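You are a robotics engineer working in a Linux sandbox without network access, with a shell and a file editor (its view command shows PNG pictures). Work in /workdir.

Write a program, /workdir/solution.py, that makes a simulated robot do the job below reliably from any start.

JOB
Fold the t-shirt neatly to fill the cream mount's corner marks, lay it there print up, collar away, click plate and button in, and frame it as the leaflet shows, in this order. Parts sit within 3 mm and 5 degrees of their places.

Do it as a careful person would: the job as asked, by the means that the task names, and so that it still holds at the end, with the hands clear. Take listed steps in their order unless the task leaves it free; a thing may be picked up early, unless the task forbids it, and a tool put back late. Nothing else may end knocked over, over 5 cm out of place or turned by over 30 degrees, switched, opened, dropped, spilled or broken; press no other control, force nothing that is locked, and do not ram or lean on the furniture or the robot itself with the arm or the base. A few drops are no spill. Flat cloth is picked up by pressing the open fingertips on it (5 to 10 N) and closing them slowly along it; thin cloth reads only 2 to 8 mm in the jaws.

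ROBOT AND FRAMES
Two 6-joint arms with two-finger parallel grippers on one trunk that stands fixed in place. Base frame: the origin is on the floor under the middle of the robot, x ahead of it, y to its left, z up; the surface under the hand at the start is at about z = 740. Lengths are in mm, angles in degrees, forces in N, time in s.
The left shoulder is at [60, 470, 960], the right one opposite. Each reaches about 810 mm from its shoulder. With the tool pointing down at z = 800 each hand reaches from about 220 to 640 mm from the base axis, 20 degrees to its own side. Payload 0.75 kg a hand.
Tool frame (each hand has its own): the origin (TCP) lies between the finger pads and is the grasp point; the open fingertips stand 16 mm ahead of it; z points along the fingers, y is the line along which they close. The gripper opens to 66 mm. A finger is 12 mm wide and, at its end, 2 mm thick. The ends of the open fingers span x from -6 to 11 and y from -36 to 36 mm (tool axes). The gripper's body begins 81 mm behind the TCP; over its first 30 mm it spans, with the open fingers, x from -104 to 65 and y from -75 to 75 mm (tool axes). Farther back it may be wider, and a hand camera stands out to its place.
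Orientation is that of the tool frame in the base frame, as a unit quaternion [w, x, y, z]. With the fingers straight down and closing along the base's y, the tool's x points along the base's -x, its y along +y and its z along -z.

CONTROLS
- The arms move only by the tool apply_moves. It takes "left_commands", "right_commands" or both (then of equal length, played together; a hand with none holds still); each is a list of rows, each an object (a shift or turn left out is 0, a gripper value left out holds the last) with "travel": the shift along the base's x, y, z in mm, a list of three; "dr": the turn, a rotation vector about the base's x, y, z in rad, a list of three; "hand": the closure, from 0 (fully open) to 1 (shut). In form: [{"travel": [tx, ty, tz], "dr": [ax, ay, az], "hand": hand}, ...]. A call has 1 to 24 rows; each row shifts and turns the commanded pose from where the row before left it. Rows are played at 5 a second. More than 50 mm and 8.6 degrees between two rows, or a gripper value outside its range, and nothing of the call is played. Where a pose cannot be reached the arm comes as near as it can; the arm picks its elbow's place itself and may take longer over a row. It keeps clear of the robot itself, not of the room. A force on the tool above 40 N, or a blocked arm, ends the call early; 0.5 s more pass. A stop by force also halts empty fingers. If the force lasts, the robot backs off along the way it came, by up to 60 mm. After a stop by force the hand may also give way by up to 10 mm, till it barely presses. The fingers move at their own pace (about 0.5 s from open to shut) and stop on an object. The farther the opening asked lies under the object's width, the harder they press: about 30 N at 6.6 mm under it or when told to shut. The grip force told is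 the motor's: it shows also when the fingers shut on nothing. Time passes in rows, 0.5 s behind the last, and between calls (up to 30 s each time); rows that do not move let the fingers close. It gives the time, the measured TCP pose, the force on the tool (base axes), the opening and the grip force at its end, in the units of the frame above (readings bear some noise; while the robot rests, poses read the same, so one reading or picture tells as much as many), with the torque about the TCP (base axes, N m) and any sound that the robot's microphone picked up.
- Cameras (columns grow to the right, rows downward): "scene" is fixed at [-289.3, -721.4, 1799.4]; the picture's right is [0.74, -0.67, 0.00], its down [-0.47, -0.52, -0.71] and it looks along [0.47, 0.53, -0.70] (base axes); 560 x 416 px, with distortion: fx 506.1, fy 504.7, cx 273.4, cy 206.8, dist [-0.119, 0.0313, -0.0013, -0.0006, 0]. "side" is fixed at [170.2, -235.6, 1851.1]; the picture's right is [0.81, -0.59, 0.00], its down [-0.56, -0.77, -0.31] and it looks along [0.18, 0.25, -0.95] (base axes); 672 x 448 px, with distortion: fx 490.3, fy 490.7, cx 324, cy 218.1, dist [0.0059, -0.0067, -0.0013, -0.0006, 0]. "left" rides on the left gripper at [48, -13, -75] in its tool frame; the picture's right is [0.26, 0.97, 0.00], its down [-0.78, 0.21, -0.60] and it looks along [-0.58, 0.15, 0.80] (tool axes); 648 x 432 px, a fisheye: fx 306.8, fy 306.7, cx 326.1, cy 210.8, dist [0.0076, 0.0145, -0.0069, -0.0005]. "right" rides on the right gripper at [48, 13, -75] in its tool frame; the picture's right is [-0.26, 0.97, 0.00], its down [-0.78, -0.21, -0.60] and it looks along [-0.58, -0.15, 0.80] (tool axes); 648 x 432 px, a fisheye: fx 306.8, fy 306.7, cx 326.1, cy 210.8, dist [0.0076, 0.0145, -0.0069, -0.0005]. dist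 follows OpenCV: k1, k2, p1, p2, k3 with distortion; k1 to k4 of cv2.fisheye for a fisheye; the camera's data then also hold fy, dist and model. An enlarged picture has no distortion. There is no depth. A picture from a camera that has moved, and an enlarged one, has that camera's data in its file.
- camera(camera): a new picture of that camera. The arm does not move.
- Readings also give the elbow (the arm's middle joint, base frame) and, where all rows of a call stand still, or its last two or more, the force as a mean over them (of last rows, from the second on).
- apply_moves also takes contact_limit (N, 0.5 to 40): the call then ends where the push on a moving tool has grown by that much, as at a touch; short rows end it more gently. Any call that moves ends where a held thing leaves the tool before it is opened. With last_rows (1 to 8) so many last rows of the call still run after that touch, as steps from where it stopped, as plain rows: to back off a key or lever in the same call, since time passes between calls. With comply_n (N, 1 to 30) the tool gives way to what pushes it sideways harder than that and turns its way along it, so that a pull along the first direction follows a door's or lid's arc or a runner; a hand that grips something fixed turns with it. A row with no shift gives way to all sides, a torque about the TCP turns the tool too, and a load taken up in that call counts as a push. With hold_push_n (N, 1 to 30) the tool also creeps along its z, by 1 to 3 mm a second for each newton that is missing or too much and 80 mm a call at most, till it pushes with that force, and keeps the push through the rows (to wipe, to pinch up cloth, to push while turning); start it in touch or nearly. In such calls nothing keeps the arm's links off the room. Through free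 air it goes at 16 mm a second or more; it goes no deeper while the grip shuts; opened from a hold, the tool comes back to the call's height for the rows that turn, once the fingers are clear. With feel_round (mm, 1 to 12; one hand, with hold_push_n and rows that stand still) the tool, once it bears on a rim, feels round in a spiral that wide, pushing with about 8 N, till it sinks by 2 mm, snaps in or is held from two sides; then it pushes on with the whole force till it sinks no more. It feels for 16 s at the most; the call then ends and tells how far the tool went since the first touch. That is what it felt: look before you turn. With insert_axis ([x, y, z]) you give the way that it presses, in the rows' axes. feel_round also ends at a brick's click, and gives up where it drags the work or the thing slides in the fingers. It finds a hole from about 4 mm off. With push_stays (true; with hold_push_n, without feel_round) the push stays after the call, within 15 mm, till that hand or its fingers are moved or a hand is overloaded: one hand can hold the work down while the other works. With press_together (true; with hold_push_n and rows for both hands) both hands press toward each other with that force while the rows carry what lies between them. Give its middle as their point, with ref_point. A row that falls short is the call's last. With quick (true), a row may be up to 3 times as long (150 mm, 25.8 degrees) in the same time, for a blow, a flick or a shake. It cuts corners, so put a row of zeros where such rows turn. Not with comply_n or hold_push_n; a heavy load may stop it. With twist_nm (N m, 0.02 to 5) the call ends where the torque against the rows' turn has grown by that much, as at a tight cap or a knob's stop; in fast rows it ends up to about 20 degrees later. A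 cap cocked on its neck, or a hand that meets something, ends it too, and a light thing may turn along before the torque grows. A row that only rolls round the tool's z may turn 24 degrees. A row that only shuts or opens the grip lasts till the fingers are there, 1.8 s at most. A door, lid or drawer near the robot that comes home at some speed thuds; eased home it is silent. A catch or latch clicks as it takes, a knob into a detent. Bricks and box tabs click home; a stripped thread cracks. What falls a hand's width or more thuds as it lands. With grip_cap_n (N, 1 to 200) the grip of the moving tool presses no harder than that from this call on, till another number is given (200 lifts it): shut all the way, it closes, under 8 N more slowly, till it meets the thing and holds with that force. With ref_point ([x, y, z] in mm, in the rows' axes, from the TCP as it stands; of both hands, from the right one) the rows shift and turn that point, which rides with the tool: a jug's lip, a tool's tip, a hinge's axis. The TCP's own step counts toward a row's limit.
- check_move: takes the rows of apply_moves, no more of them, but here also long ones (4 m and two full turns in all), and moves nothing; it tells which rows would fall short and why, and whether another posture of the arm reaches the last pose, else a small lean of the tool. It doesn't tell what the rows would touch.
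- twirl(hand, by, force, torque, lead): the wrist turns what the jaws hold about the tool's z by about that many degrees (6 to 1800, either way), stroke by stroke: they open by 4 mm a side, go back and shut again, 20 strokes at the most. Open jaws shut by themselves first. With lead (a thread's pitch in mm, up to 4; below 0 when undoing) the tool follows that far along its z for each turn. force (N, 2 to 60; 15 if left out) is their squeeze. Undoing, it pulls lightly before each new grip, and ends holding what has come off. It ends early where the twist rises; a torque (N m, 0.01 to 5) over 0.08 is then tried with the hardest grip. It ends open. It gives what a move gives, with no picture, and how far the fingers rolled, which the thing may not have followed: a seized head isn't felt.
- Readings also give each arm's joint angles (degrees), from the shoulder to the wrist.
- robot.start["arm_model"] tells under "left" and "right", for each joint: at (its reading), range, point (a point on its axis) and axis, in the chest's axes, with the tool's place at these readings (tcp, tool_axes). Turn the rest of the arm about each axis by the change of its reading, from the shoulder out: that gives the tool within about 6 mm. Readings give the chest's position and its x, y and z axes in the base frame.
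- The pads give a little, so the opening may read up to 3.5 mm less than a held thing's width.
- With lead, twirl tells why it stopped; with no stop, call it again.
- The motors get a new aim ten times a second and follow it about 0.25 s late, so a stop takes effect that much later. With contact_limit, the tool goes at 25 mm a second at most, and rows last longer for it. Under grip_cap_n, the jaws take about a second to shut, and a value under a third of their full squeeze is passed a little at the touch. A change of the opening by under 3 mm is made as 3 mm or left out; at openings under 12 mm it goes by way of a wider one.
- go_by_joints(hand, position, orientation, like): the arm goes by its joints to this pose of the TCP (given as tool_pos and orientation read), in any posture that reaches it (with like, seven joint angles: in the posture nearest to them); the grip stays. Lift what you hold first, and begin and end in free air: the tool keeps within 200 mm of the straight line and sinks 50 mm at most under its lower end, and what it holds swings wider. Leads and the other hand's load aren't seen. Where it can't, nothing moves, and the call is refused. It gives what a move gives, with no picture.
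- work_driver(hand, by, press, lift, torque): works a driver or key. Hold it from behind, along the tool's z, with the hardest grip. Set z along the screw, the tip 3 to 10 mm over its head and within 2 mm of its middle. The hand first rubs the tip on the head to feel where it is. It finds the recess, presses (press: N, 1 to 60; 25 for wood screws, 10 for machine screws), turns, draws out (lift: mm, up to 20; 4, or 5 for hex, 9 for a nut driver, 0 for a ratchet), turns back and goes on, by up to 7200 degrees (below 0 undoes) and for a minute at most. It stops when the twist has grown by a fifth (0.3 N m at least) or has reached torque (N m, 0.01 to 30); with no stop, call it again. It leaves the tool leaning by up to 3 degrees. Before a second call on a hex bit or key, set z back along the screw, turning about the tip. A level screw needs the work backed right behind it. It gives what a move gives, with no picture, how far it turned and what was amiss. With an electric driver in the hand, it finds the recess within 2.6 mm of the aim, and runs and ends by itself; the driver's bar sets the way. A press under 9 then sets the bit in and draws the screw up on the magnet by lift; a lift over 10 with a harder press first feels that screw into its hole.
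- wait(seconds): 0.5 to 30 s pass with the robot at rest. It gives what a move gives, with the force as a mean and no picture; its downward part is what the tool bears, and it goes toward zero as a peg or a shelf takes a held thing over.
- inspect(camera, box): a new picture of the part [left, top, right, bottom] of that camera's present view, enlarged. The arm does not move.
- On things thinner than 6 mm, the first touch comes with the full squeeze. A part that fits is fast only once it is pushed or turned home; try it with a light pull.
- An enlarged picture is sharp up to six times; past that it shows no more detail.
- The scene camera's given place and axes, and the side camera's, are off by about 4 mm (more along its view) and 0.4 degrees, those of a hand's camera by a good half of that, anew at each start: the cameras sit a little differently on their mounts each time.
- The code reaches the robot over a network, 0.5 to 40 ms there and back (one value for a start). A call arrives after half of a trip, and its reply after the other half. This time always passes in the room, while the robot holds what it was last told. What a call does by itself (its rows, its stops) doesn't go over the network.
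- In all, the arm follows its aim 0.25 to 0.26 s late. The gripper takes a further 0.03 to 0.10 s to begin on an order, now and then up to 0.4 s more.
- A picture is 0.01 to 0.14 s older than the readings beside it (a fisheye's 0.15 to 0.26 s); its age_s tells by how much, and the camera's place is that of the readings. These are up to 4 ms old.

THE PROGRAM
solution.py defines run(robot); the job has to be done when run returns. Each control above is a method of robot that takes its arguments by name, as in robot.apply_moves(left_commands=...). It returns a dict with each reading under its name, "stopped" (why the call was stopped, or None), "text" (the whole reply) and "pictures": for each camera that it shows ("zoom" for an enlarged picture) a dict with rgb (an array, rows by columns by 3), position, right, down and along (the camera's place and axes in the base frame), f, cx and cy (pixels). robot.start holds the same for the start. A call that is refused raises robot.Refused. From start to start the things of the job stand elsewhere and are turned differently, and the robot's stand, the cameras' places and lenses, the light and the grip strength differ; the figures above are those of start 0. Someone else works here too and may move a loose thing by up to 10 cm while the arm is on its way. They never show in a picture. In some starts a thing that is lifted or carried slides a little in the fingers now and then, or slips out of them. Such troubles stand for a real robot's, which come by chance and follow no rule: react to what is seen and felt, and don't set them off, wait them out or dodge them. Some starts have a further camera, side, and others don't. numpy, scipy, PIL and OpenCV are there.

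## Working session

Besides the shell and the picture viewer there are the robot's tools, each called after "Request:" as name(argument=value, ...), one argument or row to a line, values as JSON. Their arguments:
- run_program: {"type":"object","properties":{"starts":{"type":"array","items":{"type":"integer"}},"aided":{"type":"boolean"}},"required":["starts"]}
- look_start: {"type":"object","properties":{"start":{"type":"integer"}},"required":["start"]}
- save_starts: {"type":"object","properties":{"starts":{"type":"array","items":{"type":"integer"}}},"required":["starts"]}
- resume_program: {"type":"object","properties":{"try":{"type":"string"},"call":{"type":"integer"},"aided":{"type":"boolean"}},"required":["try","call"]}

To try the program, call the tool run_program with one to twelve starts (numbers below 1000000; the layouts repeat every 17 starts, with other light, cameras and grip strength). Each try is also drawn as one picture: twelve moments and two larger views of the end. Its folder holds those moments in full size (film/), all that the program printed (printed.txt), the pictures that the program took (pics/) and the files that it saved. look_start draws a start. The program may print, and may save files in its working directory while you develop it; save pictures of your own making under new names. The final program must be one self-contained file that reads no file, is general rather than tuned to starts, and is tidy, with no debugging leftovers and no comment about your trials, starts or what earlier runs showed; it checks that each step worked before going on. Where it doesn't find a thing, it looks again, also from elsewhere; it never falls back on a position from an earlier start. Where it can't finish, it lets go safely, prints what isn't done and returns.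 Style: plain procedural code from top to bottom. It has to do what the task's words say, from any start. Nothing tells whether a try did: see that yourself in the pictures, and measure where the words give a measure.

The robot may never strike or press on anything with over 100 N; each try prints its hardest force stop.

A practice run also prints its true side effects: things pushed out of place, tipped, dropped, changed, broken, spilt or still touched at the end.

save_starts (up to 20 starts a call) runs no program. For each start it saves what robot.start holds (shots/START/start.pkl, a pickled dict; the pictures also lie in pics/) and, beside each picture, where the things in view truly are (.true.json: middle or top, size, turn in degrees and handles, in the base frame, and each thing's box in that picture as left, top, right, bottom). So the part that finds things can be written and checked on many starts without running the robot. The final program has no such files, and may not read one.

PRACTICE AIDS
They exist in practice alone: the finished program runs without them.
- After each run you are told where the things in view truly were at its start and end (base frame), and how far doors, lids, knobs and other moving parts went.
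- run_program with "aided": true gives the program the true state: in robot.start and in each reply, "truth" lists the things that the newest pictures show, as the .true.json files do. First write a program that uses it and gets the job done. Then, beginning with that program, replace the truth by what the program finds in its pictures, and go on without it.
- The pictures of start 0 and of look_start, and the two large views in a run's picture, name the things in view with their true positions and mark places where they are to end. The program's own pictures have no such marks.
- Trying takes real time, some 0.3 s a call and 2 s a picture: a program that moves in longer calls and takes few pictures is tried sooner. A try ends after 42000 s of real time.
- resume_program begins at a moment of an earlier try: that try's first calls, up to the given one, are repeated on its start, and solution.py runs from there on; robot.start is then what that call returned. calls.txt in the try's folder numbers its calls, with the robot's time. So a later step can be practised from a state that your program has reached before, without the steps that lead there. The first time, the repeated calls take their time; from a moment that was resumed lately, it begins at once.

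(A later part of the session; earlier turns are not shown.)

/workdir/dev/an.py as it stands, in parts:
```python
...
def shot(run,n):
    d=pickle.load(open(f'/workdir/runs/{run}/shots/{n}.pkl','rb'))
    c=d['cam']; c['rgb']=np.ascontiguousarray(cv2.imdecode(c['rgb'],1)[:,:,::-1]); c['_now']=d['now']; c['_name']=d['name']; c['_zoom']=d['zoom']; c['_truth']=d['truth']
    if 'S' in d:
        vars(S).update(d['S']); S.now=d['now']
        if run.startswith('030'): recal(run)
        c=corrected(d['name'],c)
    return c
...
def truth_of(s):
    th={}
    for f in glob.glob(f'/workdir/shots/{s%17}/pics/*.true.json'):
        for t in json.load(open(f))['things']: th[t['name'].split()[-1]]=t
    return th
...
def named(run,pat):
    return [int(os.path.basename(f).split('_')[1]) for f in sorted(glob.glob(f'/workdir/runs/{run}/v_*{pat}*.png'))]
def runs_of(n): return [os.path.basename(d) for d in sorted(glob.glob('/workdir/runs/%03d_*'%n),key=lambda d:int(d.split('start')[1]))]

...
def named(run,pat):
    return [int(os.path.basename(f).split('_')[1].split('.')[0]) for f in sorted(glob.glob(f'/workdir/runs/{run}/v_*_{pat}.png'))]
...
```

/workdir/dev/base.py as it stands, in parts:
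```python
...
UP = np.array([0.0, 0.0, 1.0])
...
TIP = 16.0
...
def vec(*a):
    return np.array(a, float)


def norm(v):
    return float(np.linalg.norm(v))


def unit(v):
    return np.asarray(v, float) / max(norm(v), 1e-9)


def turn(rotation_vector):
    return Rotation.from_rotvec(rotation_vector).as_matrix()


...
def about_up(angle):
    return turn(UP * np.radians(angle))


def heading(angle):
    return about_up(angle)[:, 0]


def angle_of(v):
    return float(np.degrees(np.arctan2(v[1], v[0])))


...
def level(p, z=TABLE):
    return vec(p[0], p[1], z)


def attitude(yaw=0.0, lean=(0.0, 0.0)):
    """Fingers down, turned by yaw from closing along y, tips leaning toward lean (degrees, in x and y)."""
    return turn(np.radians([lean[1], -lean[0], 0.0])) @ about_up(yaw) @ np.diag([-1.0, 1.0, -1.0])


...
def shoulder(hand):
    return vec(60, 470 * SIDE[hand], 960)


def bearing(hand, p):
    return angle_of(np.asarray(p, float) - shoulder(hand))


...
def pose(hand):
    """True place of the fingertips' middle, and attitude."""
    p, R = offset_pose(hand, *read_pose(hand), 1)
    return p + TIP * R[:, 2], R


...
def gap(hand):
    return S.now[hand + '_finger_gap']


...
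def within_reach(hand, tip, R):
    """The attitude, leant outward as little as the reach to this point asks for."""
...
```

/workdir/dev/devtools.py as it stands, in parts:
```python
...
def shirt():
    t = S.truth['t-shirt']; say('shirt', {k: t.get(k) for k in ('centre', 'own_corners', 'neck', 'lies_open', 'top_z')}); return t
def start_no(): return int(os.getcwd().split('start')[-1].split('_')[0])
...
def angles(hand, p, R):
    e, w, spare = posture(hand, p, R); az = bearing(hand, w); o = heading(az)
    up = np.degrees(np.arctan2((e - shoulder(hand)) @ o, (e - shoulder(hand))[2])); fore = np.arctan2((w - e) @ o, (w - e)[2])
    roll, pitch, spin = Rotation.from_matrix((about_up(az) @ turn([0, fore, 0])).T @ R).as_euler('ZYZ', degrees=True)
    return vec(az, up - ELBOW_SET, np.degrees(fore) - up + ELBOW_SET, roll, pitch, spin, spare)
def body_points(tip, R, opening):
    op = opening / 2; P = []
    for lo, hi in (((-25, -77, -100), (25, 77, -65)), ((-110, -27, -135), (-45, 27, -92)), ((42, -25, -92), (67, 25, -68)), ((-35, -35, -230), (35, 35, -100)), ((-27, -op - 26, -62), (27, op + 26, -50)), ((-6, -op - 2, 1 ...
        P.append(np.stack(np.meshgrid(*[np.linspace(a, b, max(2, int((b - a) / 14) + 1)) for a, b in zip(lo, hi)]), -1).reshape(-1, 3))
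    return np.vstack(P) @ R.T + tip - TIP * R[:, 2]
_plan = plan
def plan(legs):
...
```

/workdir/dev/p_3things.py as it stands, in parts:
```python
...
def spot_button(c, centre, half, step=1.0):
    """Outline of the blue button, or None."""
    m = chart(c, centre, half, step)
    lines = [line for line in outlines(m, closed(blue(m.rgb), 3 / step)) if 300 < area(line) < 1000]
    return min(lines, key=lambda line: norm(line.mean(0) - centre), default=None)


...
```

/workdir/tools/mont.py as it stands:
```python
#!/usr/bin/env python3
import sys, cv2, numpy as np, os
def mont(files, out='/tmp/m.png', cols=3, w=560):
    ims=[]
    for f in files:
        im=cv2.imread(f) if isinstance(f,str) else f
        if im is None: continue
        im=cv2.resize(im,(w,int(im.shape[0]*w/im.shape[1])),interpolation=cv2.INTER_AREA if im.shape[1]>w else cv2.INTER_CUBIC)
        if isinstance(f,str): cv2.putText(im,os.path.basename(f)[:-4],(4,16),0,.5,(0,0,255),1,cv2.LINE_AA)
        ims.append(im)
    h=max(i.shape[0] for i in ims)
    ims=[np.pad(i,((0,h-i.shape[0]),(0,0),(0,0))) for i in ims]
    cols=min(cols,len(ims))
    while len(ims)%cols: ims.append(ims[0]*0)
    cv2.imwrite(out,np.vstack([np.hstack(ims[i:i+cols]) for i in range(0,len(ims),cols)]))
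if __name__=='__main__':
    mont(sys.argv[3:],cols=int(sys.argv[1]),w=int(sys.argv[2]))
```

View /tmp/m.png

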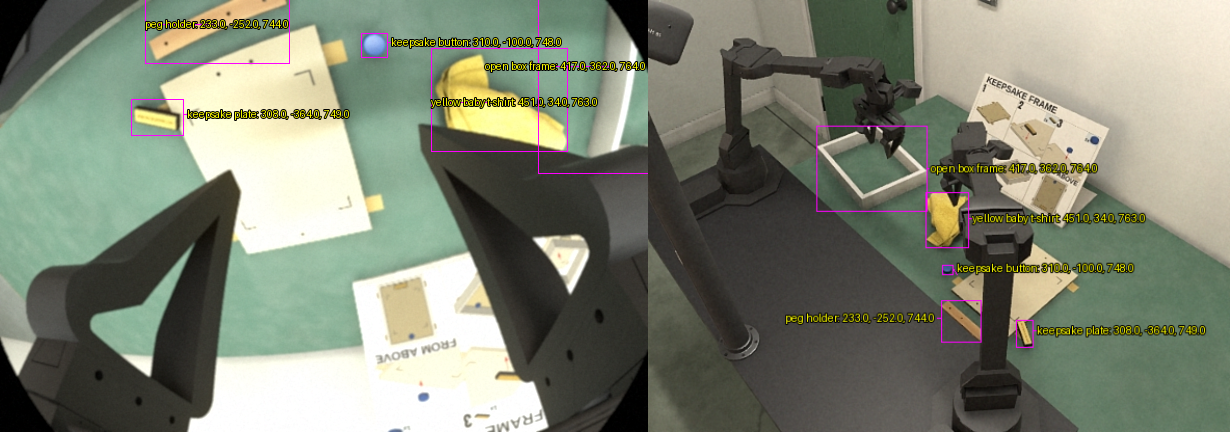

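```bash
cd /workdir; python3 - <<'E'
import sys,glob,cv2
sys.path.insert(0,'tools')
from mont import mont
ims=[cv2.imread(f) for f in sorted(glob.glob('runs/002_start11/pics/00[1-8]_zoom.png'))]
mont(ims,cols=4,w=450)
E
```

```text
(no output)
```

View /tmp/m.png

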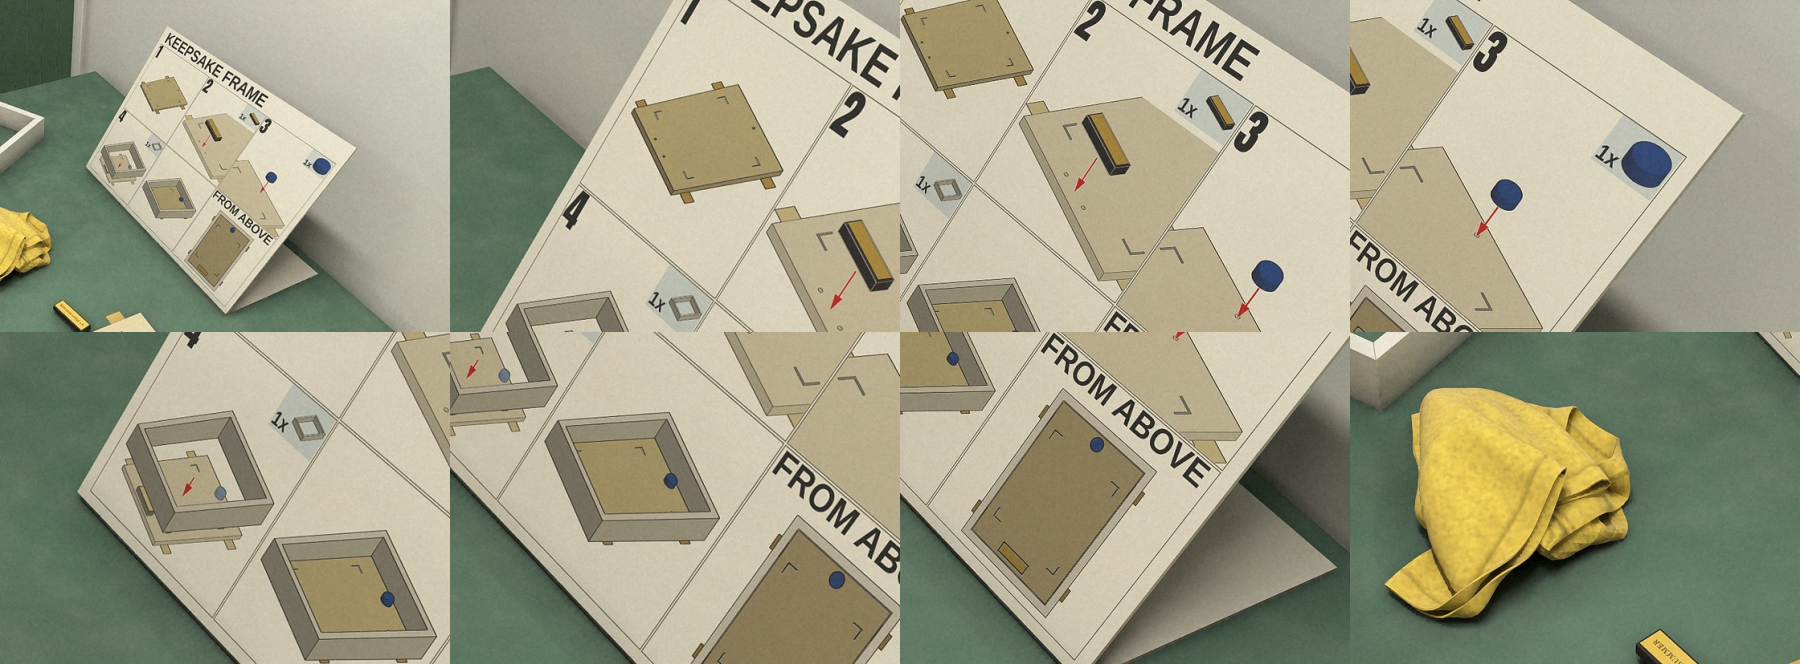

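```bash
cd /workdir; grep -ho "heard[^']*" runs/*/log.txt | sed -E 's/[0-9.]+/N/g' | sort | uniq -c | sort -rn | head; echo; grep -l "left the\|slid\|slip" runs/*/log.txt; grep -h "left the\|slid\|slip" runs/*/log.txt | cut -c1-330 | head; echo; grep -h "STOP" runs/03*/log.txt | sed -E 's/.*STOP //; s/[0-9.]+/N/g' | cut -c1-150| sort | uniq -c | sort -rn | head; echo; grep  "joint 6\|joint 5\|joint 4" runs/03*/log.txt | cut -c1-300 | head -8; echo; grep -hE "^(air|over|down|seen|pressed)" runs/*/log.txt | tail -24
```

```text
      7 heard: snap

runs/011_start188/log.txt
runs/011_start86/log.txt
runs/021_start188/log.txt
runs/034_start239/log.txt
runs/034_start241/log.txt
runs/038_start274/log.txt
#34 apply_moves {'left_commands': 18, 'right_commands': 18} real 61.5/2397 t=103.2 | l [568.4, 103.4, 804.3] F[-3.3, 3.5, 0.0] gap 0.0 | r [569.4, -57.7, 799.5] F[-0.4, 0.2, 0.3] gap 2.5 ['stopped in row 4 (left hand): the held thing left the tool; the commanded pose is now the measured one'] STOP stopped in row 4 (left hand): t
#20 apply_moves {'right_commands': 7, 'hold_push_n': 7} real 40.4/1353 t=69.2 | r [552.6, -141.7, 766.9] F[-0.7, 0.4, 0.7] gap 22.1 ['stopped in row 3 (right hand): the held thing left the tool; the commanded pose is now the measured one'] STOP stopped in row 3 (right hand): the held thing left the tool; the commanded pose is no
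#27 apply_moves {'left_commands': 7, 'hold_push_n': 7} real 23.6/1609 t=84.5 | l [327.4, 75.2, 760.1] F[0.5, -0.8, 2.7] gap 26.5 ['stopped in row 2 (left hand): the held thing left the tool; the commanded pose is now the measured one'] STOP stopped in row 2 (left hand): the held thing left the tool; the commanded pose is now the
#37 apply_moves {'left_commands': 18, 'right_commands': 18} real 28.4/121 t=104.5 | l [446.5, 79.0, 889.7] F[0.2, -0.3, -0.3] gap 0.0 | r [450.4, -38.3, 886.4] F[2.4, 1.3, 0.2] gap 1.8 ['stopped in row 10 (left hand): the held thing left the tool; the commanded pose is now the measured one'] STOP stopped in row 10 (left hand): t
#67 apply_moves {'left_commands': 10, 'right_commands': 10, 'hold_push_n': 7, 'insert_axis': [0, 0, -1]} real 97.3/1037 t=94.3 | l [539, 175, 744] e[3.7, -3.9, 9.4] F[4, -2, 2] g15.4 | r [317, 176, 748] e[5.9, 9.5, 13.0] F[2, 6, -1] g15.1 ['stopped in row 7 (left hand): the held thing left the tool; the commanded pose is now the
#30 apply_moves {'left_commands': 17} real 6.7/87 t=38.3 | l [433, 411, 852] e[3.4, -97.5, -1.7] F[-2, 1, -1] g0.0 ['stopped in row 5 (left hand): the held thing left the tool; the commanded pose is now the measured one'] STOP stopped in row 5 (left hand): the held thing left the tool; the commanded pose is now the measured one
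#120 apply_moves {'left_commands': 10} real 153.6/1721 t=178.7 | l [316, 97, 743] e[-0.7, -1.1, 2.1] F[3, -4, 2] g6.7 ['stopped in row 7 (left hand): the held thing left the tool; the commanded pose is now the measured one'] STOP stopped in row 7 (left hand): the held thing left the tool; the commanded pose is now the measured o

      8 stopped in row N (right hand): the force on the tool passed its limit at N N (the readings are from after the stop); the commanded pose is now the mea
      3 stopped in row N (left hand): the held thing left the tool; the commanded pose is now the measured one
      3 stopped in row N (left hand): the force on the tool passed its limit at N N (the readings are from after the stop); the commanded pose is now the meas
      1 stopped in row N (right hand): the force on the tool passed its limit at N N (the readings are from after the stop) (hand on the other arm); the comma
      1 stopped in row N (right hand): it sank and bears again, or is held from two sides; the commanded pose is now the measured one

runs/031_start226/log.txt:#64 apply_moves {'left_commands': 19} real 15.0/273 t=87.2 | l [435.7, 488.6, 840.9] F[-9, -1, -3] g13.6 ['left hand out of reach, approached as far as the arm can: row 18 (row 18: joint 6 at its end (1 is at the shoulder); short by 16.0 mm and 7.0 degrees)']
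runs/031_start226/log.txt:#67 apply_moves {'left_commands': 12} real 3.7/279 t=88.1 | l [438.4, 490.8, 830.4] F[-6, 0, 0] g13.6 ['left hand out of reach, approached as far as the arm can: row 1 (row 1: joint 6 at its end (1 is at the shoulder); short by 12.0 mm and 2.0 degrees)']
runs/031_start226/log.txt:#68 apply_moves {'left_commands': 21} real 3.2/282 t=89.3 | l [439.4, 491.5, 830.4] F[1, 0, -1] g39.6 ['left hand out of reach, approached as far as the arm can: row 1 (row 1: joint 6 at its end (1 is at the shoulder); short by 18.0 mm and 8.0 degrees)']
runs/033_start224/log.txt:#127 apply_moves {'left_commands': 17} real 5.9/242 t=140.1 | l [443, 577, 843] e[-16.2, -30.3, -1.0] F[-9, -3, -2] g13.7 ['left hand out of reach, approached as far as the arm can: row 14 (row 14: joint 6 at its end (1 is at the shoulder); short by 12.0 mm and 6.0 degrees)
runs/033_start224/log.txt:#130 apply_moves {'left_commands': 12} real 1.6/245 t=141.1 | l [442, 579, 841] e[-16.3, -28.9, -32.9] F[-7, -2, -1] g13.7 ['left hand out of reach, approached as far as the arm can: row 1 (row 1: joint 6 at its end (1 is at the shoulder); short by 21.0 mm and 6.0 degrees)'
runs/033_start224/log.txt:#131 apply_moves {'left_commands': 22} real 1.2/246 t=141.9 | l [443, 580, 841] e[273.1, -60.2, -199.3] F[-1, 1, -1] g39.5 ['left hand out of reach, approached as far as the arm can: row 1 (row 1: joint 6 at its end (1 is at the shoulder); short by 17.0 mm and 7.0 degrees)'
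runs/033_start227/log.txt:#135 apply_moves {'left_commands': 19} real 6.7/263 t=144.8 | l [440, 491, 842] e[-23.9, -16.0, -1.1] F[-11, -1, -3] g13.6 ['left hand out of reach, approached as far as the arm can: row 17 (row 17: joint 6 at its end (1 is at the shoulder); short by 8.0 mm and 3.0 degrees)
runs/033_start227/log.txt:#138 apply_moves {'left_commands': 12} real 1.4/266 t=145.7 | l [442, 491, 837] e[-22.6, -15.8, -35.9] F[-9, -1, -2] g13.6 ['left hand out of reach, approached as far as the arm can: row 1 (row 1: joint 6 at its end (1 is at the shoulder); short by 18.0 mm and 3.0 degrees)'

over [ 1.3  0.5 52.7] [ 0.2 -0.3 -0.1]
down [ 4.6 -0.3 50. ] [ 0.  -1.  -0.3]
seen [ 4.5 -0.9 50.7] [ 0.9 -0.3 -0.3]
over [ 0.4  1.6 21.2] [-0.  -0.1  0.2]
over [-0.4  0.8 18.7] [-0.1 -0.1  0.1]
pressed [ 2.6  0.2 -2.2] True
pressed [ 4.6  3.1 -2. ] True
air (array([ 0.9,  2. , -1.3]), array([ 0.7, -1.6]))
air [-2.2 -5.5 88.5] [-2.8 -4.9 15.7] [ 8.   0.4 -0.2]
air [-0.3 -0.2 74.2] [-0.2 -0.5  0.4] [ 0.2 -0.1  0.3]
over [-1.6  1.6 53.6] [0.2 0.1 0.3]
down [ 1.3 -0.3 39.9] [-0.2 -0.4 -0. ]
seen [ 0.3 -0.6 39.8] [-0.  -0.2  0.4]
pressed [ 6.2  0.7 -1.2] True
pressed [ 5.3  0.3 -2. ] True
air (array([ 4.2,  2.4, -2.5]), array([ 0.5, -1.4]))
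air [-1.9  0.5 77.2] [-0.   0.2  4.9] [ 1.4 -0.6  0.4]
air [ 0.6  0.1 74.8] [ 0.1 -0.2  0.1] [-0.2  0.1 -0.1]
over [-0.6 -0.4 51. ] [-0.2 -0.2  0.1]
down [ 0.6 -1.  39.3] [-0.2 -0.3 -0.2]
seen [ 0.8 -1.7 39.9] [ 0.6  0.  -0.3]
pressed [ 7.1  0.8 -1.8] True
pressed [11.6  5.1 -2.6] True
air (array([-0.5,  0.8, -1.5]), array([-0. , -1.4]))
```

```bash
cd /workdir; tools/v 36 button 8 230 256,260,263,269,258,261; grep -E "^(part|held) button" runs/036_start{256,260,263,269,258,261}/log.txt | cut -c10-200; python3 - <<'E'
import json,glob
for l in range(17):
    th={}
    for f in glob.glob(f'/workdir/shots/{l}/pics/*.true.json'):
        for t in json.load(open(f))['things']: th[t['name'].split()[-1]]=t
    print(l,[(k,th[k]['centre'],th[k].get('yaw'),th[k].get('tilt')) for k in ('plate','button','frame') if k in th])
E
```

```text
start260/log.txt:part button [ 330.1 -328.9  750.8] [-0.  0.] 0.0 None
start260/log.txt:held button [-1.7  2.1 -2.3] [-1.2  0.9 -7.5] [ 0. -0. -0.] 0.58
start263/log.txt:part button [ 320.4 -118.   756.9] [-0. -0.] -0.0 None
start263/log.txt:held button [-0.9  0.  -5.4] [-0.7  0.5 -6. ] [-0. -0.  0.] 0.26
start261/log.txt:part button [ 339.  -170.7  755.5] [-0. -0.] -0.0 None
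start261/log.txt:held button [-0.2  0.1 -5.5] [ 0.   0.7 -6.5] [ 0. -0. -0.] 0.31
0 [('plate', [308.0, -364.0, 749.0], -121.0, 3), ('button', [310.0, -100.0, 748.0], 101.0, 0), ('frame', [417.0, 362.0, 764.0], -8.0, 0)]
1 [('plate', [593.0, -114.0, 748.0], -100.0, 0), ('button', [363.0, -365.0, 748.0], 170.0, 0), ('frame', [546.0, 376.0, 764.0], -80.0, 0)]
2 [('plate', [317.0, -222.0, 748.0], 51.0, 0), ('button', [371.0, -127.0, 748.0], -29.0, 0), ('frame', [466.0, 253.0, 764.0], -93.0, 0)]
3 [('plate', [396.0, -79.0, 749.0], 90.0, 3), ('button', [275.0, -337.0, 748.0], -88.0, 0), ('frame', [541.0, 405.0, 764.0], -4.0, 0)]
4 [('plate', [473.0, -260.0, 748.0], -100.0, 0), ('button', [317.0, -188.0, 748.0], -140.0, 0), ('frame', [529.0, 120.0, 764.0], 92.0, 0)]
5 [('plate', [409.0, -146.0, 747.0], -103.0, 38), ('button', [318.0, -327.0, 748.0], 86.0, 33), ('frame', [450.0, 294.0, 764.0], 5.0, 0)]
6 [('plate', [336.0, -92.0, 748.0], -62.0, 0), ('button', [340.0, -168.0, 748.0], 50.0, 0), ('frame', [407.0, 307.0, 764.0], 6.0, 0)]
7 [('plate', [329.0, -140.0, 748.0], -120.0, 0), ('button', [292.0, -430.0, 748.0], 155.0, 0), ('frame', [484.0, 311.0, 764.0], -67.0, 0)]
8 [('plate', [401.0, -323.0, 748.0], 39.0, 1), ('button', [318.0, -117.0, 748.0], 48.0, 0), ('frame', [428.0, 134.0, 764.0], 101.0, 0)]
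9 [('plate', [387.0, -53.0, 748.0], -170.0, 0), ('button', [286.0, -380.0, 748.0], -54.0, 0), ('frame', [482.0, 337.0, 764.0], 70.0, 0)]
10 [('plate', [371.0, -115.0, 748.0], 132.0, 0), ('button', [515.0, -98.0, 748.0], 111.0, 0), ('frame', [546.0, 341.0, 764.0], -75.0, 0)]
11 [('plate', [546.0, -117.0, 748.0], 103.0, 0), ('button', [343.0, -137.0, 748.0], 35.0, 0), ('frame', [545.0, 365.0, 764.0], 120.0, 0)]
12 [('plate', [543.0, -59.0, 748.0], 2.0, 0), ('button', [302.0, -327.0, 748.0], -3.0, 0), ('frame', [491.0, 406.0, 764.0], 97.0, 0)]
13 [('plate', [362.0, -185.0, 748.0], -11.0, 0), ('button', [306.0, -74.0, 748.0], -168.0, 0), ('frame', [461.0, 260.0, 764.0], -87.0, 0)]
14 [('plate', [393.0, -148.0, 748.0], 61.0, 0), ('button', [359.0, -270.0, 748.0], 39.0, 0), ('frame', [553.0, 200.0, 764.0], -2.0, 0)]
15 [('plate', [286.0, -33.0, 748.0], -102.0, 0), ('button', [300.0, -129.0, 748.0], 156.0, 0), ('frame', [515.0, 319.0, 764.0], -91.0, 0)]
16 [('plate', [515.0, -100.0, 748.0], 8.0, 0), ('button', [336.0, -375.0, 748.0], 160.0, 0), ('frame', [556.0, 330.0, 764.0], 105.0, 0)]
```

View /tmp/m.png

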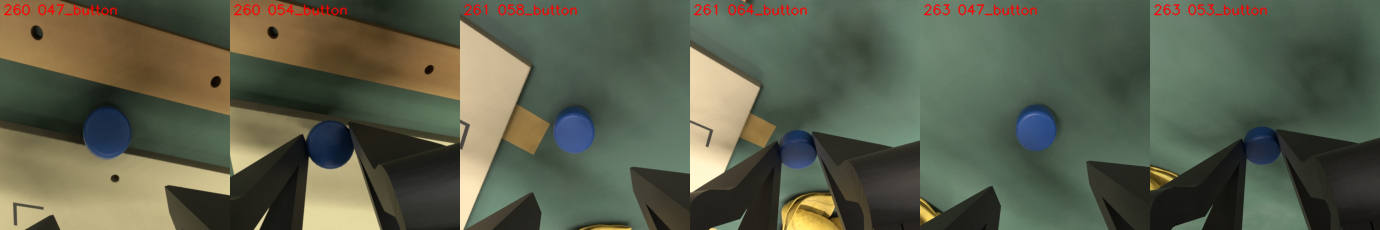

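```bash
cd /workdir; python3 - <<'E'
import sys,glob,cv2
sys.path.insert(0,'tools')
from mont import mont
ims=[]
for f in sorted(glob.glob('runs/036_start26[013]/v_*_button.png')):
    im=cv2.imread(f); h,w=im.shape[:2]; print(f,im.shape)
    ims.append(cv2.resize(im[h//2-h//5:h//2+h//4,w//2-w//5:w//2+w//4],(300,300),interpolation=cv2.INTER_CUBIC))
mont([cv2.convertScaleAbs(i,alpha=1.6) for i in ims],cols=6,w=300)
E
```

```text
runs/036_start260/v_047_button.png (648, 648, 3)
runs/036_start260/v_054_button.png (648, 648, 3)
runs/036_start261/v_058_button.png (648, 648, 3)
runs/036_start261/v_064_button.png (648, 648, 3)
runs/036_start263/v_047_button.png (648, 648, 3)
runs/036_start263/v_053_button.png (648, 648, 3)
```

View /tmp/m.png

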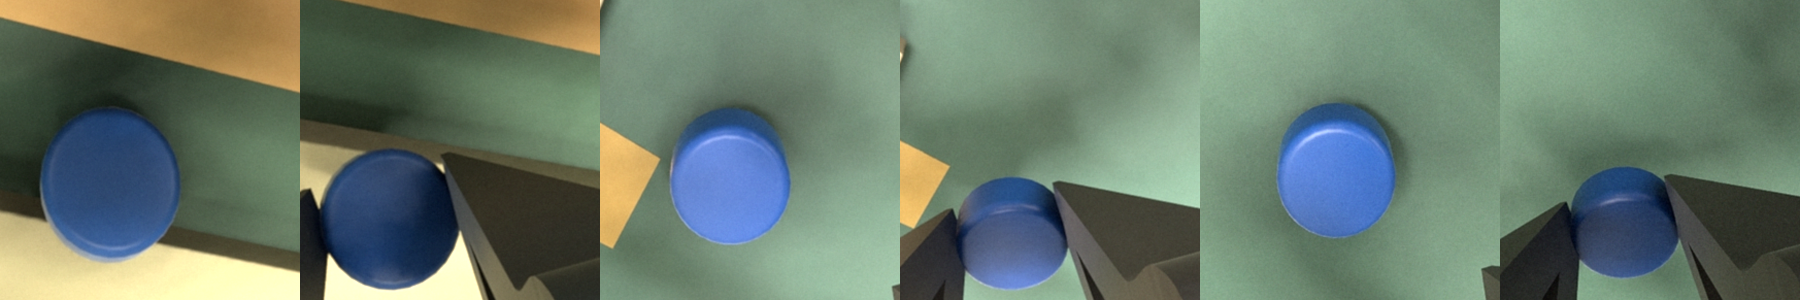

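```bash
cd /workdir; cat > /tmp/t.py <<'E'
exec(open('/workdir/dev/an.py').read())
def tangents(eye,line):
    ways=np.array([heading(a) for a in range(0,360,6)])
    pts=line[(line@ways.T).argmax(0)]
    n=np.cross(np.cross(UP,ways),eye-pts); n/=np.linalg.norm(n,axis=1,keepdims=True)
    return np.c_[n,(n*pts).sum(1)]
def fit(planes,c0,a0,dims=(10.5,3.25,1.5),fix=False):
    def miss(x):
        a=turn(np.r_[x[3:5],0]*(not fix))@a0; k=planes[:,:3]@a
        return planes[:,3]-planes[:,:3]@(c0+x[:3])-dims[0]*np.sqrt(np.maximum(1-k*k,0))-dims[1]*abs(k)-dims[2]
    f=least_squares(lambda x:np.r_[miss(x),x[:3]/50,x[3:]/10],np.zeros(5),loss='cauchy',f_scale=0.2)
    return c0+f.x[:3],turn(np.r_[f.x[3:5],0]*(not fix))@a0,f.cost,miss(f.x)
for run in sorted(runs_of(36)+runs_of(38)):
    for n in named(run,'button'):
        c=shot(run,n); tip,R=pose('right')
        held=gap('right')<30
        ray=c['along']; z=752 if not held else tip[2]
        near=c['position']+ray*(z-c['position'][2])/ray[2]
        line=spot_button(c,near,42,0.25)
        if line is None: print(run,n,None); continue
        P=tangents(c['position'],line); c0=line.mean(0)
        out=[]
        for a0 in [UP]+[turn(0.6*heading(a))@UP for a in (0,90,180,270)]:
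            cc,a,cost,m=fit(P,c0,a0); out.append((cost,cc,a))
        out.sort(key=lambda o:np.arccos(o[2][2]))
        cc,a,cost,m=fit(P,c0,UP,fix=True)
        o=out[0]; b=min(out,key=lambda o:o[0])
        print(run[4:],n,'held' if held else 'lies','upright cost %.2f z %.1f | nearest: %.2f tilt'%(cost,cc[2],o[0]),np.degrees(o[2][:2]),'z %.1f'%o[1][2],'| best %.2f'%b[0],np.degrees(b[2][:2]), (np.degrees(o[2]@R)[:2],(o[1]-tip)@R) if held else '')
E
python3 /tmp/t.py
```

```text
036_start255 47 None
start255 55 held upright cost 0.77 z 781.9 | nearest: 0.49 tilt [-3.  -4.9] z 780.5 | best 0.49 [-3.  -4.9] (array([-4. , -0.3]), array([-0.3,  0.9, -2.8]))
036_start257 66 None
start257 78 held upright cost 0.70 z 786.7 | nearest: 0.56 tilt [-3.1 -3.4] z 785.3 | best 0.56 [-3.1 -3.4] (array([-5.2, -0.2]), array([-0. ,  0.8, -5. ]))
036_start259 69 None
start259 78 held upright cost 1.14 z 780.6 | nearest: 0.65 tilt [-1.8 -7.1] z 779.8 | best 0.65 [-1.8 -7.1] (array([-3.4, -3.5]), array([ 1.4, -0.7, -4.2]))
036_start260 47 None
start260 54 held upright cost 2.20 z 781.1 | nearest: 1.00 tilt [-21.2   8.2] z 777.3 | best 0.73 [-39.2  31.3] (array([ 5.7, 16.5]), array([-2.4, -0.2,  0.8]))
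036_start261 58 None
start261 64 held upright cost 0.89 z 778.1 | nearest: 0.64 tilt [-4.  -6.8] z 776.2 | best 0.64 [-4.  -6.8] (array([-1.7, -1.6]), array([ 0.2,  0.7, -1.5]))
036_start263 47 None
start263 53 held upright cost 0.71 z 780.5 | nearest: 0.46 tilt [-3.9 -4.5] z 779.1 | best 0.46 [-3.9 -4.5] (array([-3.4,  0.4]), array([-0.2,  0.6, -1.5]))
036_start270 43 None
start270 50 held upright cost 0.62 z 784.2 | nearest: 0.33 tilt [-2.2 -4.7] z 783.3 | best 0.33 [-2.2 -4.7] (array([-5. , -0.9]), array([ 1.3,  0.5, -3.4]))
038_start272 49 None
038_start272 60 None
start272 70 held upright cost 0.91 z 780.4 | nearest: 0.29 tilt [ -5.  -22.8] z 778.8 | best 0.25 [-23.3 -33.5] (array([13.8, -6.2]), array([10.4,  0.5, -4.5]))
038_start273 47 None
start273 54 held upright cost 0.83 z 781.3 | nearest: 0.65 tilt [-5.   7.9] z 780.6 | best 0.65 [-5.   7.9] (array([-7.3,  9.2]), array([ 1.9,  0.5, -4.1]))
038_start274 67 None
start274 76 held upright cost 0.59 z 784.3 | nearest: 0.58 tilt [-1.2  0.4] z 784.1 | best 0.58 [-1.2  0.4] (array([-9.2,  0.9]), array([-0.5,  1.3, -4.8]))
038_start276 59 None
start276 65 held upright cost 0.76 z 778.9 | nearest: 0.48 tilt [-2.  -5.5] z 777.7 | best 0.48 [-2.  -5.5] (array([-3.9, -2.2]), array([-0.4,  0.2, -2.4]))
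038_start278 70 None
start278 77 held upright cost 1.01 z 779.9 | nearest: 0.75 tilt [-5.3 -6.9] z 777.9 | best 0.75 [-5.3 -6.9] (array([-0.9, -0.9]), array([-0. ,  0.2, -1. ]))
038_start285 59 None
start285 65 held upright cost 1.26 z 778.6 | nearest: 0.97 tilt [ 0.4 -7.8] z 777.3 | best 0.92 [-46.6   1.2] (array([-3.1, -4.5]), array([ 1.9,  0.4, -3.1]))
038_start286 56 None
start286 63 held upright cost 0.95 z 785.1 | nearest: 0.88 tilt [-3.6  2. ] z 784.4 | best 0.88 [-3.6  2. ] (array([-7.9,  3.5]), array([ 0.4,  1. , -4.8]))
038_start287 45 None
start287 53 held upright cost 0.80 z 784.9 | nearest: 0.51 tilt [-3.7 -4.3] z 783.5 | best 0.51 [-3.7 -4.3] (array([-4.3,  0.5]), array([-1.3, -0.2, -3.2]))
```

```bash
cd /workdir; python3 - <<'E'
s=open('/tmp/t.py').read().split('for run in')[0]; exec(s)
D=[]
for run in sorted(runs_of(36)+runs_of(38)+runs_of(34)+runs_of(33)):
    for n in named(run,'button'):
        c=shot(run,n); tip,R=pose('right')
        held=gap('right')<30
        h,w=c['rgb'].shape[:2]
        ray=c['along']+c['right']*(w/2-c['cx'])/c['f']+c['down']*(h/2-c['cy'])/c['f']; z=752 if not held else tip[2]
        near=c['position']+ray*(z-c['position'][2])/ray[2]
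        line=spot_button(c,near,42,0.25)
        if line is None: print(run,n,None); continue
        D.append((run,n,held,tangents(c['position'],line),line.mean(0),R,tip,c['position']))
pickle.dump(D,open('/tmp/btn.pkl','wb'))
L=[d for d in D if not d[2] and int(d[0].split('start')[1])%17!=5]
for dims in [(10.5,3.25,1.5),(11,3.75,1),(11,4,1),(11,3.5,1),(10.5,3.5,1.5),(10.5,3,1.5),(10,2.75,2),(10,3,2),(11.5,4.25,.5)]:
    F=[fit(d[3],d[4],UP,dims,True) for d in L]; G=[fit(d[3],d[4],UP,dims) for d in L]
    print(dims,len(L),'cost %.3f z %.1f sd %.1f'%(np.median([f[2] for f in F]),np.median([f[0][2] for f in F]),np.std([f[0][2] for f in F])),'tilt',np.percentile([np.degrees(np.arccos(g[1][2])) for g in G],[50,90,100]))
for d in D:
    if d[2]: continue
    out=[fit(d[3],d[4],a0,(11,3.75,1)) for a0 in [UP]+[turn(0.6*heading(a))@UP for a in (0,90,180,270)]]
    print(d[0],d[1],'ray %.0f'%np.degrees(np.arccos(unit(d[7]-d[4])[2])),'up %.2f'%fit(d[3],d[4],UP,(11,3.75,1),True)[2],*sorted({'%.2f (%.0f %.0f) z%.0f'%(o[2],*np.degrees(np.arcsin(o[1][:2])),o[0][2]) for o in out})[:3],sep=' | ')
E
```

```text
(10.5, 3.25, 1.5) 25 cost 0.268 z 754.0 sd 1.4 tilt [ 5.2  6.  12.9]
(11, 3.75, 1) 25 cost 0.169 z 752.7 sd 1.4 tilt [ 4.1  5.5 13.2]
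(11, 4, 1) 25 cost 0.134 z 751.9 sd 1.4 tilt [ 3.8  6.3 13.2]
(11, 3.5, 1) 25 cost 0.223 z 753.5 sd 1.4 tilt [ 5.1  5.7 13.2]
(10.5, 3.5, 1.5) 25 cost 0.192 z 753.3 sd 1.4 tilt [ 4.3  5.5 13.1]
(10.5, 3, 1.5) 25 cost 0.363 z 754.8 sd 1.4 tilt [ 6.2  9.6 42.7]
(10, 2.75, 2) 25 cost 0.417 z 755.3 sd 1.4 tilt [ 6.6  7.4 41.6]
(10, 3, 2) 25 cost 0.316 z 754.5 sd 1.4 tilt [ 5.6  6.3 12.7]
(11.5, 4.25, 0.5) 25 cost 0.126 z 751.4 sd 1.4 tilt [ 4.3  7.1 23.5]
033_start224 | 79 | ray 24 | up 0.25 | 0.24 (2 1) z751 | 0.26 (-10 -3) z752 | 0.38 (-28 -3) z754
033_start227 | 73 | ray 22 | up 0.15 | 0.12 (-2 -2) z751 | 0.55 (-19 -18) z754 | 0.59 (-3 -44) z751
033_start234 | 100 | ray 23 | up 0.12 | 0.08 (-2 -3) z755 | 0.55 (-44 3) z756 | 0.55 (-44 4) z756
034_start238 | 43 | ray 25 | up 0.20 | 0.12 (3 3) z751 | 0.35 (-11 -16) z754 | 0.42 (-13 -15) z754
034_start240 | 60 | ray 23 | up 0.09 | 0.06 (-3 -2) z754 | 0.52 (-42 12) z755 | 0.53 (-43 11) z755
034_start242 | 57 | ray 24 | up 0.17 | 0.12 (-3 -3) z752 | 0.52 (-28 -30) z752 | 0.55 (-42 14) z753
034_start243 | 46 | ray 24 | up 0.92 | 0.24 (-27 4) z748 | 0.30 (-15 -20) z748 | 0.53 (10 6) z748
034_start244 | 59 | ray 24 | up 0.17 | 0.13 (-3 -3) z753 | 0.57 (-3 -46) z754 | 0.58 (-42 13) z754
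034_start246 | 46 | ray 25 | up 0.11 | 0.08 (-3 -3) z755 | 0.50 (-0 -45) z756 | 0.51 (-0 -45) z756
034_start252 | 55 | ray 24 | up 0.20 | 0.14 (-4 -2) z753 | 0.58 (-13 -43) z754 | 0.58 (-41 -5) z753
034_start253 | 52 | ray 23 | up 0.18 | 0.13 (-4 -4) z753 | 0.57 (-46 3) z754 | 0.64 (2 -45) z754
036_start255 | 47 | ray 25 | up 0.16 | 0.11 (-3 -4) z752 | 0.49 (-25 -15) z755 | 0.54 (2 -45) z753
036_start257 | 66 | ray 25 | up 0.14 | 0.09 (-3 -2) z754 | 0.56 (-2 -44) z755 | 0.56 (-3 -44) z755
036_start259 | 69 | ray 24 | up 0.17 | 0.13 (-3 -2) z751 | 0.13 (-4 -3) z751 | 0.46 (-22 -20) z754
036_start260 | 47 | ray 23 | up 0.89 | 0.24 (-17 -16) z746 | 0.67 (9 8) z745 | 0.69 (9 -9) z745
036_start261 | 58 | ray 23 | up 0.22 | 0.16 (-4 -4) z752 | 0.17 (-4 -4) z752 | 0.56 (-32 -12) z754
036_start263 | 47 | ray 23 | up 0.12 | 0.08 (-3 -3) z754 | 0.55 (-43 9) z755 | 0.57 (2 -45) z754
036_start270 | 43 | ray 23 | up 0.12 | 0.09 (-2 -2) z755 | 0.55 (-43 9) z756 | 0.59 (1 -45) z755
038_start272 | 49 | ray 24 | up 0.17 | 0.14 (-2 -3) z752 | 0.54 (-15 -23) z755 | 0.58 (5 -45) z753
038_start272 | 60 | ray 20 | up 0.99 | 0.14 (-5 -31) z751 | 0.58 (-11 -7) z753 | 0.63 (-31 -0) z751
038_start273 | 47 | ray 24 | up 0.17 | 0.09 (-6 -0) z752 | 0.55 (-44 4) z752 | 0.56 (-23 -7) z755
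038_start274 | 67 | ray 25 | up 0.11 | 0.09 (-2 -2) z755 | 0.50 (-42 11) z756 | 0.50 (-43 10) z756
038_start276 | 59 | ray 24 | up 0.11 | 0.08 (-3 -2) z753 | 0.53 (-40 14) z754 | 0.60 (-0 -44) z754
038_start278 | 70 | ray 23 | up 0.17 | 0.15 (-2 -2) z752 | 0.58 (-43 10) z754 | 0.61 (0 -44) z753
038_start285 | 59 | ray 24 | up 0.22 | 0.20 (-2 -1) z751 | 0.20 (-2 -2) z751 | 0.62 (4 -44) z753
038_start286 | 56 | ray 23 | up 0.22 | 0.17 (-3 -2) z753 | 0.57 (-34 25) z754 | 0.60 (-28 -4) z757
038_start287 | 45 | ray 23 | up 0.14 | 0.08 (-3 -4) z754 | 0.56 (-43 9) z755 | 0.57 (-43 9) z755
```

```bash
cd /workdir; tools/o 38 laid,flat m-160,160,-130,130 6 0.9 274,276,287,272,279,285,286 >/dev/null; tools/o 38 laid m-160,160,-130,130 6 0.9; grep -hE "^(packet|laid|flat)" runs/038_*/log.txt | cut -c1-170
```

```text
flat [246.4  -0.6 745. ] -0.1 88591 [ 1.5  5.1 14.5] [[128, 129, 132, 153, 129], [127, 128, 128, 156, 125]]
packet [-24.4  -6.   -0. ] yaw -9.5 size 162 170 fill 0.87
laid [ 7.1 -9.1  0. ] yaw -10.9 size 179 173 fill 0.81
flat [273.1  12.5 745. ] -2.0 89122 [ 1.8  5.3 12.7] [[129, 127, 131, 160, 125], [128, 127, 128, 163, 127]]
packet [-7.8 15.8  0. ] yaw -4.3 size 175 160 fill 0.90
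laid [ 0.2  3.7 -0. ] yaw 3.9 size 174 158 fill 0.89
flat [281.7 -12.9 745. ] -0.7 88287 [ 2.1  6.8 14. ] [[125, 128, 133, 151, 118], [125, 126, 127, 161, 127]]
packet [ 3.5 10.9 -0. ] yaw -2.4 size 170 155 fill 0.94
laid [ 1.4  9.5 -0. ] yaw 4.2 size 174 156 fill 0.92
flat [245.5   1.1 745. ] 0.5 92054 [ 2.1  7.6 22.8] [[125, 132, 133, 155, 131], [127, 129, 131, 173, 125]]
packet [-17.7   3.4   0. ] yaw -9.0 size 147 164 fill 0.90
laid [-4.3  1.6 -0. ] yaw -3.8 size 147 163 fill 0.92
flat [245.4  12.9 745. ] -2.3 89164 [ 1.5  5.6 10.2] [[123, 129, 134, 155, 126], [125, 128, 129, 162, 130]]
packet [-19.2 -11.6   0. ] yaw -6.3 size 158 167 fill 0.91
laid [ 8. -1.  0.] yaw 0.0 size 172 162 fill 0.89
flat [238.4   2.3 745. ] 1.9 88138 [ 1.5  5.9 12.5] [[128, 128, 132, 154, 117], [128, 128, 127, 162, 128]]
packet [-6.8  6.6  0. ] yaw -1.6 size 171 175 fill 0.87
laid [-2.9 -4.7  0. ] yaw -0.7 size 171 174 fill 0.87
```

View /tmp/m.png

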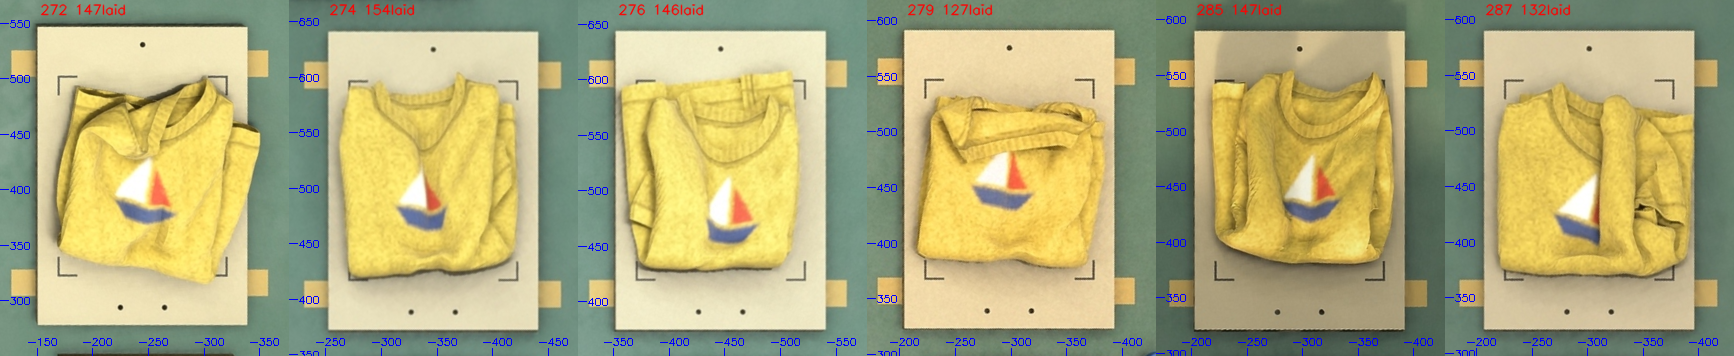

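```bash
cd /workdir; tools/g 38 '^(scoop|hem|caught|heap|STUCK)' | grep -v '^$' | cut -c1-120 | awk '/^==/{printf "\n%s ",$2;next}{printf "%s | ",$0}' | cut -c1-420; cat > /tmp/t.py <<'E'
exec(open('/workdir/dev/an.py').read())
src=open('/workdir/dev/devtools.py').read(); exec(src[src.index('def body_points'):src.index('_plan = plan')])
for l in (0,1,2,3,6,7,9,10,11,12,13,15,16):
    t=truth_of(l)['t-shirt']; A,B=vec(*t['own_corners'][0]),vec(*t['own_corners'][1]); yaw=angle_of(A-B)+63.3
    inward=heading(yaw+73); other=level(A,766)+14*inward; corner=level(B)+about_up(yaw)@vec(10,-9,0)
    R=within_reach('right',other,attitude(yaw-17,30*inward))
    out=[]
    for Rl in (attitude(yaw-65,28*heading(yaw-80)),attitude(yaw-65,32*heading(bearing('left',corner))),attitude(bearing('left',corner),32*heading(bearing('left',corner))),attitude(bearing('left',corner)-40,35*heading(bearing('left',corner)))):
        Rl=within_reach('left',corner+25*UP,Rl)
        P=body_points(corner+25*UP,Rl,0)
        out.append('%.0f/%.0f'%(min(cKDTree(P).query(body_points(other+z*UP,R,38))[0].min() for z in (0,35,70)),angles('left',corner+25*UP-TIP*Rl[:,2],Rl)[4]))
    print(l,'A',A[:2],'B',B[:2],'yaw %.0f dist %.0f'%(yaw,norm((A-shoulder('right'))[:2])),'lean %.0f'%np.degrees(np.arccos(-R[2,2])),'roll %.0f'%np.degrees(np.arcsin(R[2,1])),'low %.0f'%body_points(other,R,38)[:,2].min(),angles('right',other-TIP*R[:,2],R).round(),out)
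E
python3 /tmp/t.py
```

```text
038_start272 heap [339.3 15.1 745. ] 48.3 [-3.1 -5.8 -5. ] [170.8 -0.8 -5. ] [1.9 3.9] | scoop (25, 10, 10, 769, 40, -17) [-3.8 0.7 -2.5] | hem 2.1 2.7 | caught [ 2.3 -3.9 9.1] [ 48.3 -3.9 -79.9] | 
038_start273 heap [417.4 24.6 745. ] 62.8 [-3.4 -3.7 -5. ] [167.5 0.4 -5. ] [1.3 3.7] | scoop (0, 12, 12, 764, 40, -17) [-0. 2.6 5.9] | hem 2.4 1.0 | caught [ 0.5 -9.1 -45.2] [ 28.5 11.9 -41.2] | STUCK wrong scoop | 
038_start274 heap [428.2 9.8 745. ] 48.7 [-5.8 -4.6 -5. ] [166.1 -0. -5. ] [1.6 4.1] | scoop (25, 12, 12, 763, 40, -17) [-0.6 2.2 4.8] | hem 2.4 2.9 | caught [-4.3 -8.4 3.7] [ 46.7 -3.4 -69.3] | 
038_start275 heap [361.1 76.2 745. ] 63.1 [-1.5 -1.8 -5. ] [170.1 1.8 -5. ] [1.2 3. ] | scoop (0, 9, 9, 766, 34, -107) [ 0. -0.5 -3.4] | hem 2.2 0.0 | STUCK the right hand cannot reach [508. 85. 749.] | 
038_start276 heap [ 415.8 -175.9 745. ] 63.2 [-1.8 -2.4 -5. ] [168.8 2. -5. ] [1. 3.6] | heap [388.4 -44.6 745. ] 62.6 [-10.5 -8.2 -5. ] [178.7 5.2 -5. ] [2.5 6.1] | scoop (40, 6, 14, 770, 36, -17) [2. 0.6 0.8] | hem 2.3 1.7 | caught [-4.1 2.4 -1.3] [ 44.9 18.4 -72.3] | 
038_start278 heap [401.8 -73.2 745. ] 77.6 [ 26.3 -24. -5. ] [158.8 -4.5 -5. ] [ 4.1 13.5] | scoop (25, 10, 10, 769, 40, -17) [-0.9 -0.3 3.6] | hem 4.3 0.0 | scoop (25, 14, 14, 759, 44, -17) [1.3 1.9 5.2] | hem 4.3 0.0 | scoop (0, 14, 14, 755, 44, -17) [ 6.8 -2.9 7. ] | hem 4.3 0.0 | STUCK hem | 
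038_start279 heap [398.9 -55.5 745. ] 51.4 [-2.1 -1.3 -5. ] [170.4 1.1 -5. ] [1.1 3.1] | scoop (25, 12, 12, 763, 40, -17) [2.2 0.3 5.6] | hem 2.3 2.0 | caught [-4.2 -0.1 -1.5] [ 49.8 1.9 -65.5] | 
038_start281 heap [471. -34.5 745. ] 75.1 [-2. -0.4 -5. ] [170.5 1.7 -5. ] [1.3 3.6] | scoop (0, 12, 12, 764, 40, -17) [ 2.8 -0.7 4.7] | hem 2.2 0.0 | STUCK the right hand cannot reach [613. 5. 749.] | 
038_start284 heap [365.3 75. 745. ] 63.3 [-1. -2. -5.] [170.7 2. -5. ] [1.5 3.8] | scoop (0, 9, 9, 766, 34, -107) [1.7 2.3 5.2] | hem 2.5 0.0 | STUCK the right hand cannot reach [512. 85. 749.] | 
038_start285 heap [362. -24.4 745. ] 62.8 [-2.2 -1.5 -5. ] [168. 2.4 -5. ] [1. 3.2] | scoop (40, 6, 14, 770, 36, -17) [ 2. -0. 0.4] | hem 2.2 2.7 | caught [-2.4 -6.8 1. ] [ 42.6 14.2 -74. ] | 
038_start286 heap [ 454.9 -162.3 745. ] 61.9 [-1.2 -0.4 -5. ] [170.6 2. -5. ] [1.2 3.4] | STUCK the right hand cannot reach [520. 105. 756.] | 
038_start287 heap [403.8 -85.2 745. ] 67.0 [-2.8 -2.1 -5. ] [168.9 0.9 -5. ] [1. 3.6] | scoop (25, 12, 12, 763, 40, -17) [2.1 3.7 4.3] | hem 3.1 2.5 | caught [-3.3 -1.4 -3.2] [ 48.7 16.6 -65.2] | 
0 A [493. -27.] B [345.   9.] yaw 50 dist 619 lean 32 roll 31 low 754 [ 37.  64.  43.  34.  68. -10.] ['40/28', '40/12', '43/12', '59/6']Traceback (most recent call last):
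  File "/tmp/t.py", line 6, in <module>
    R=within_reach('right',other,attitude(yaw-17,30*inward))
  File "/workdir/dev/base.py", line 190, in within_reach
    raise Stuck('the %s hand cannot reach %s' % (hand, np.round(tip)))
Stuck: the right hand cannot reach [559.  34. 766.]
```

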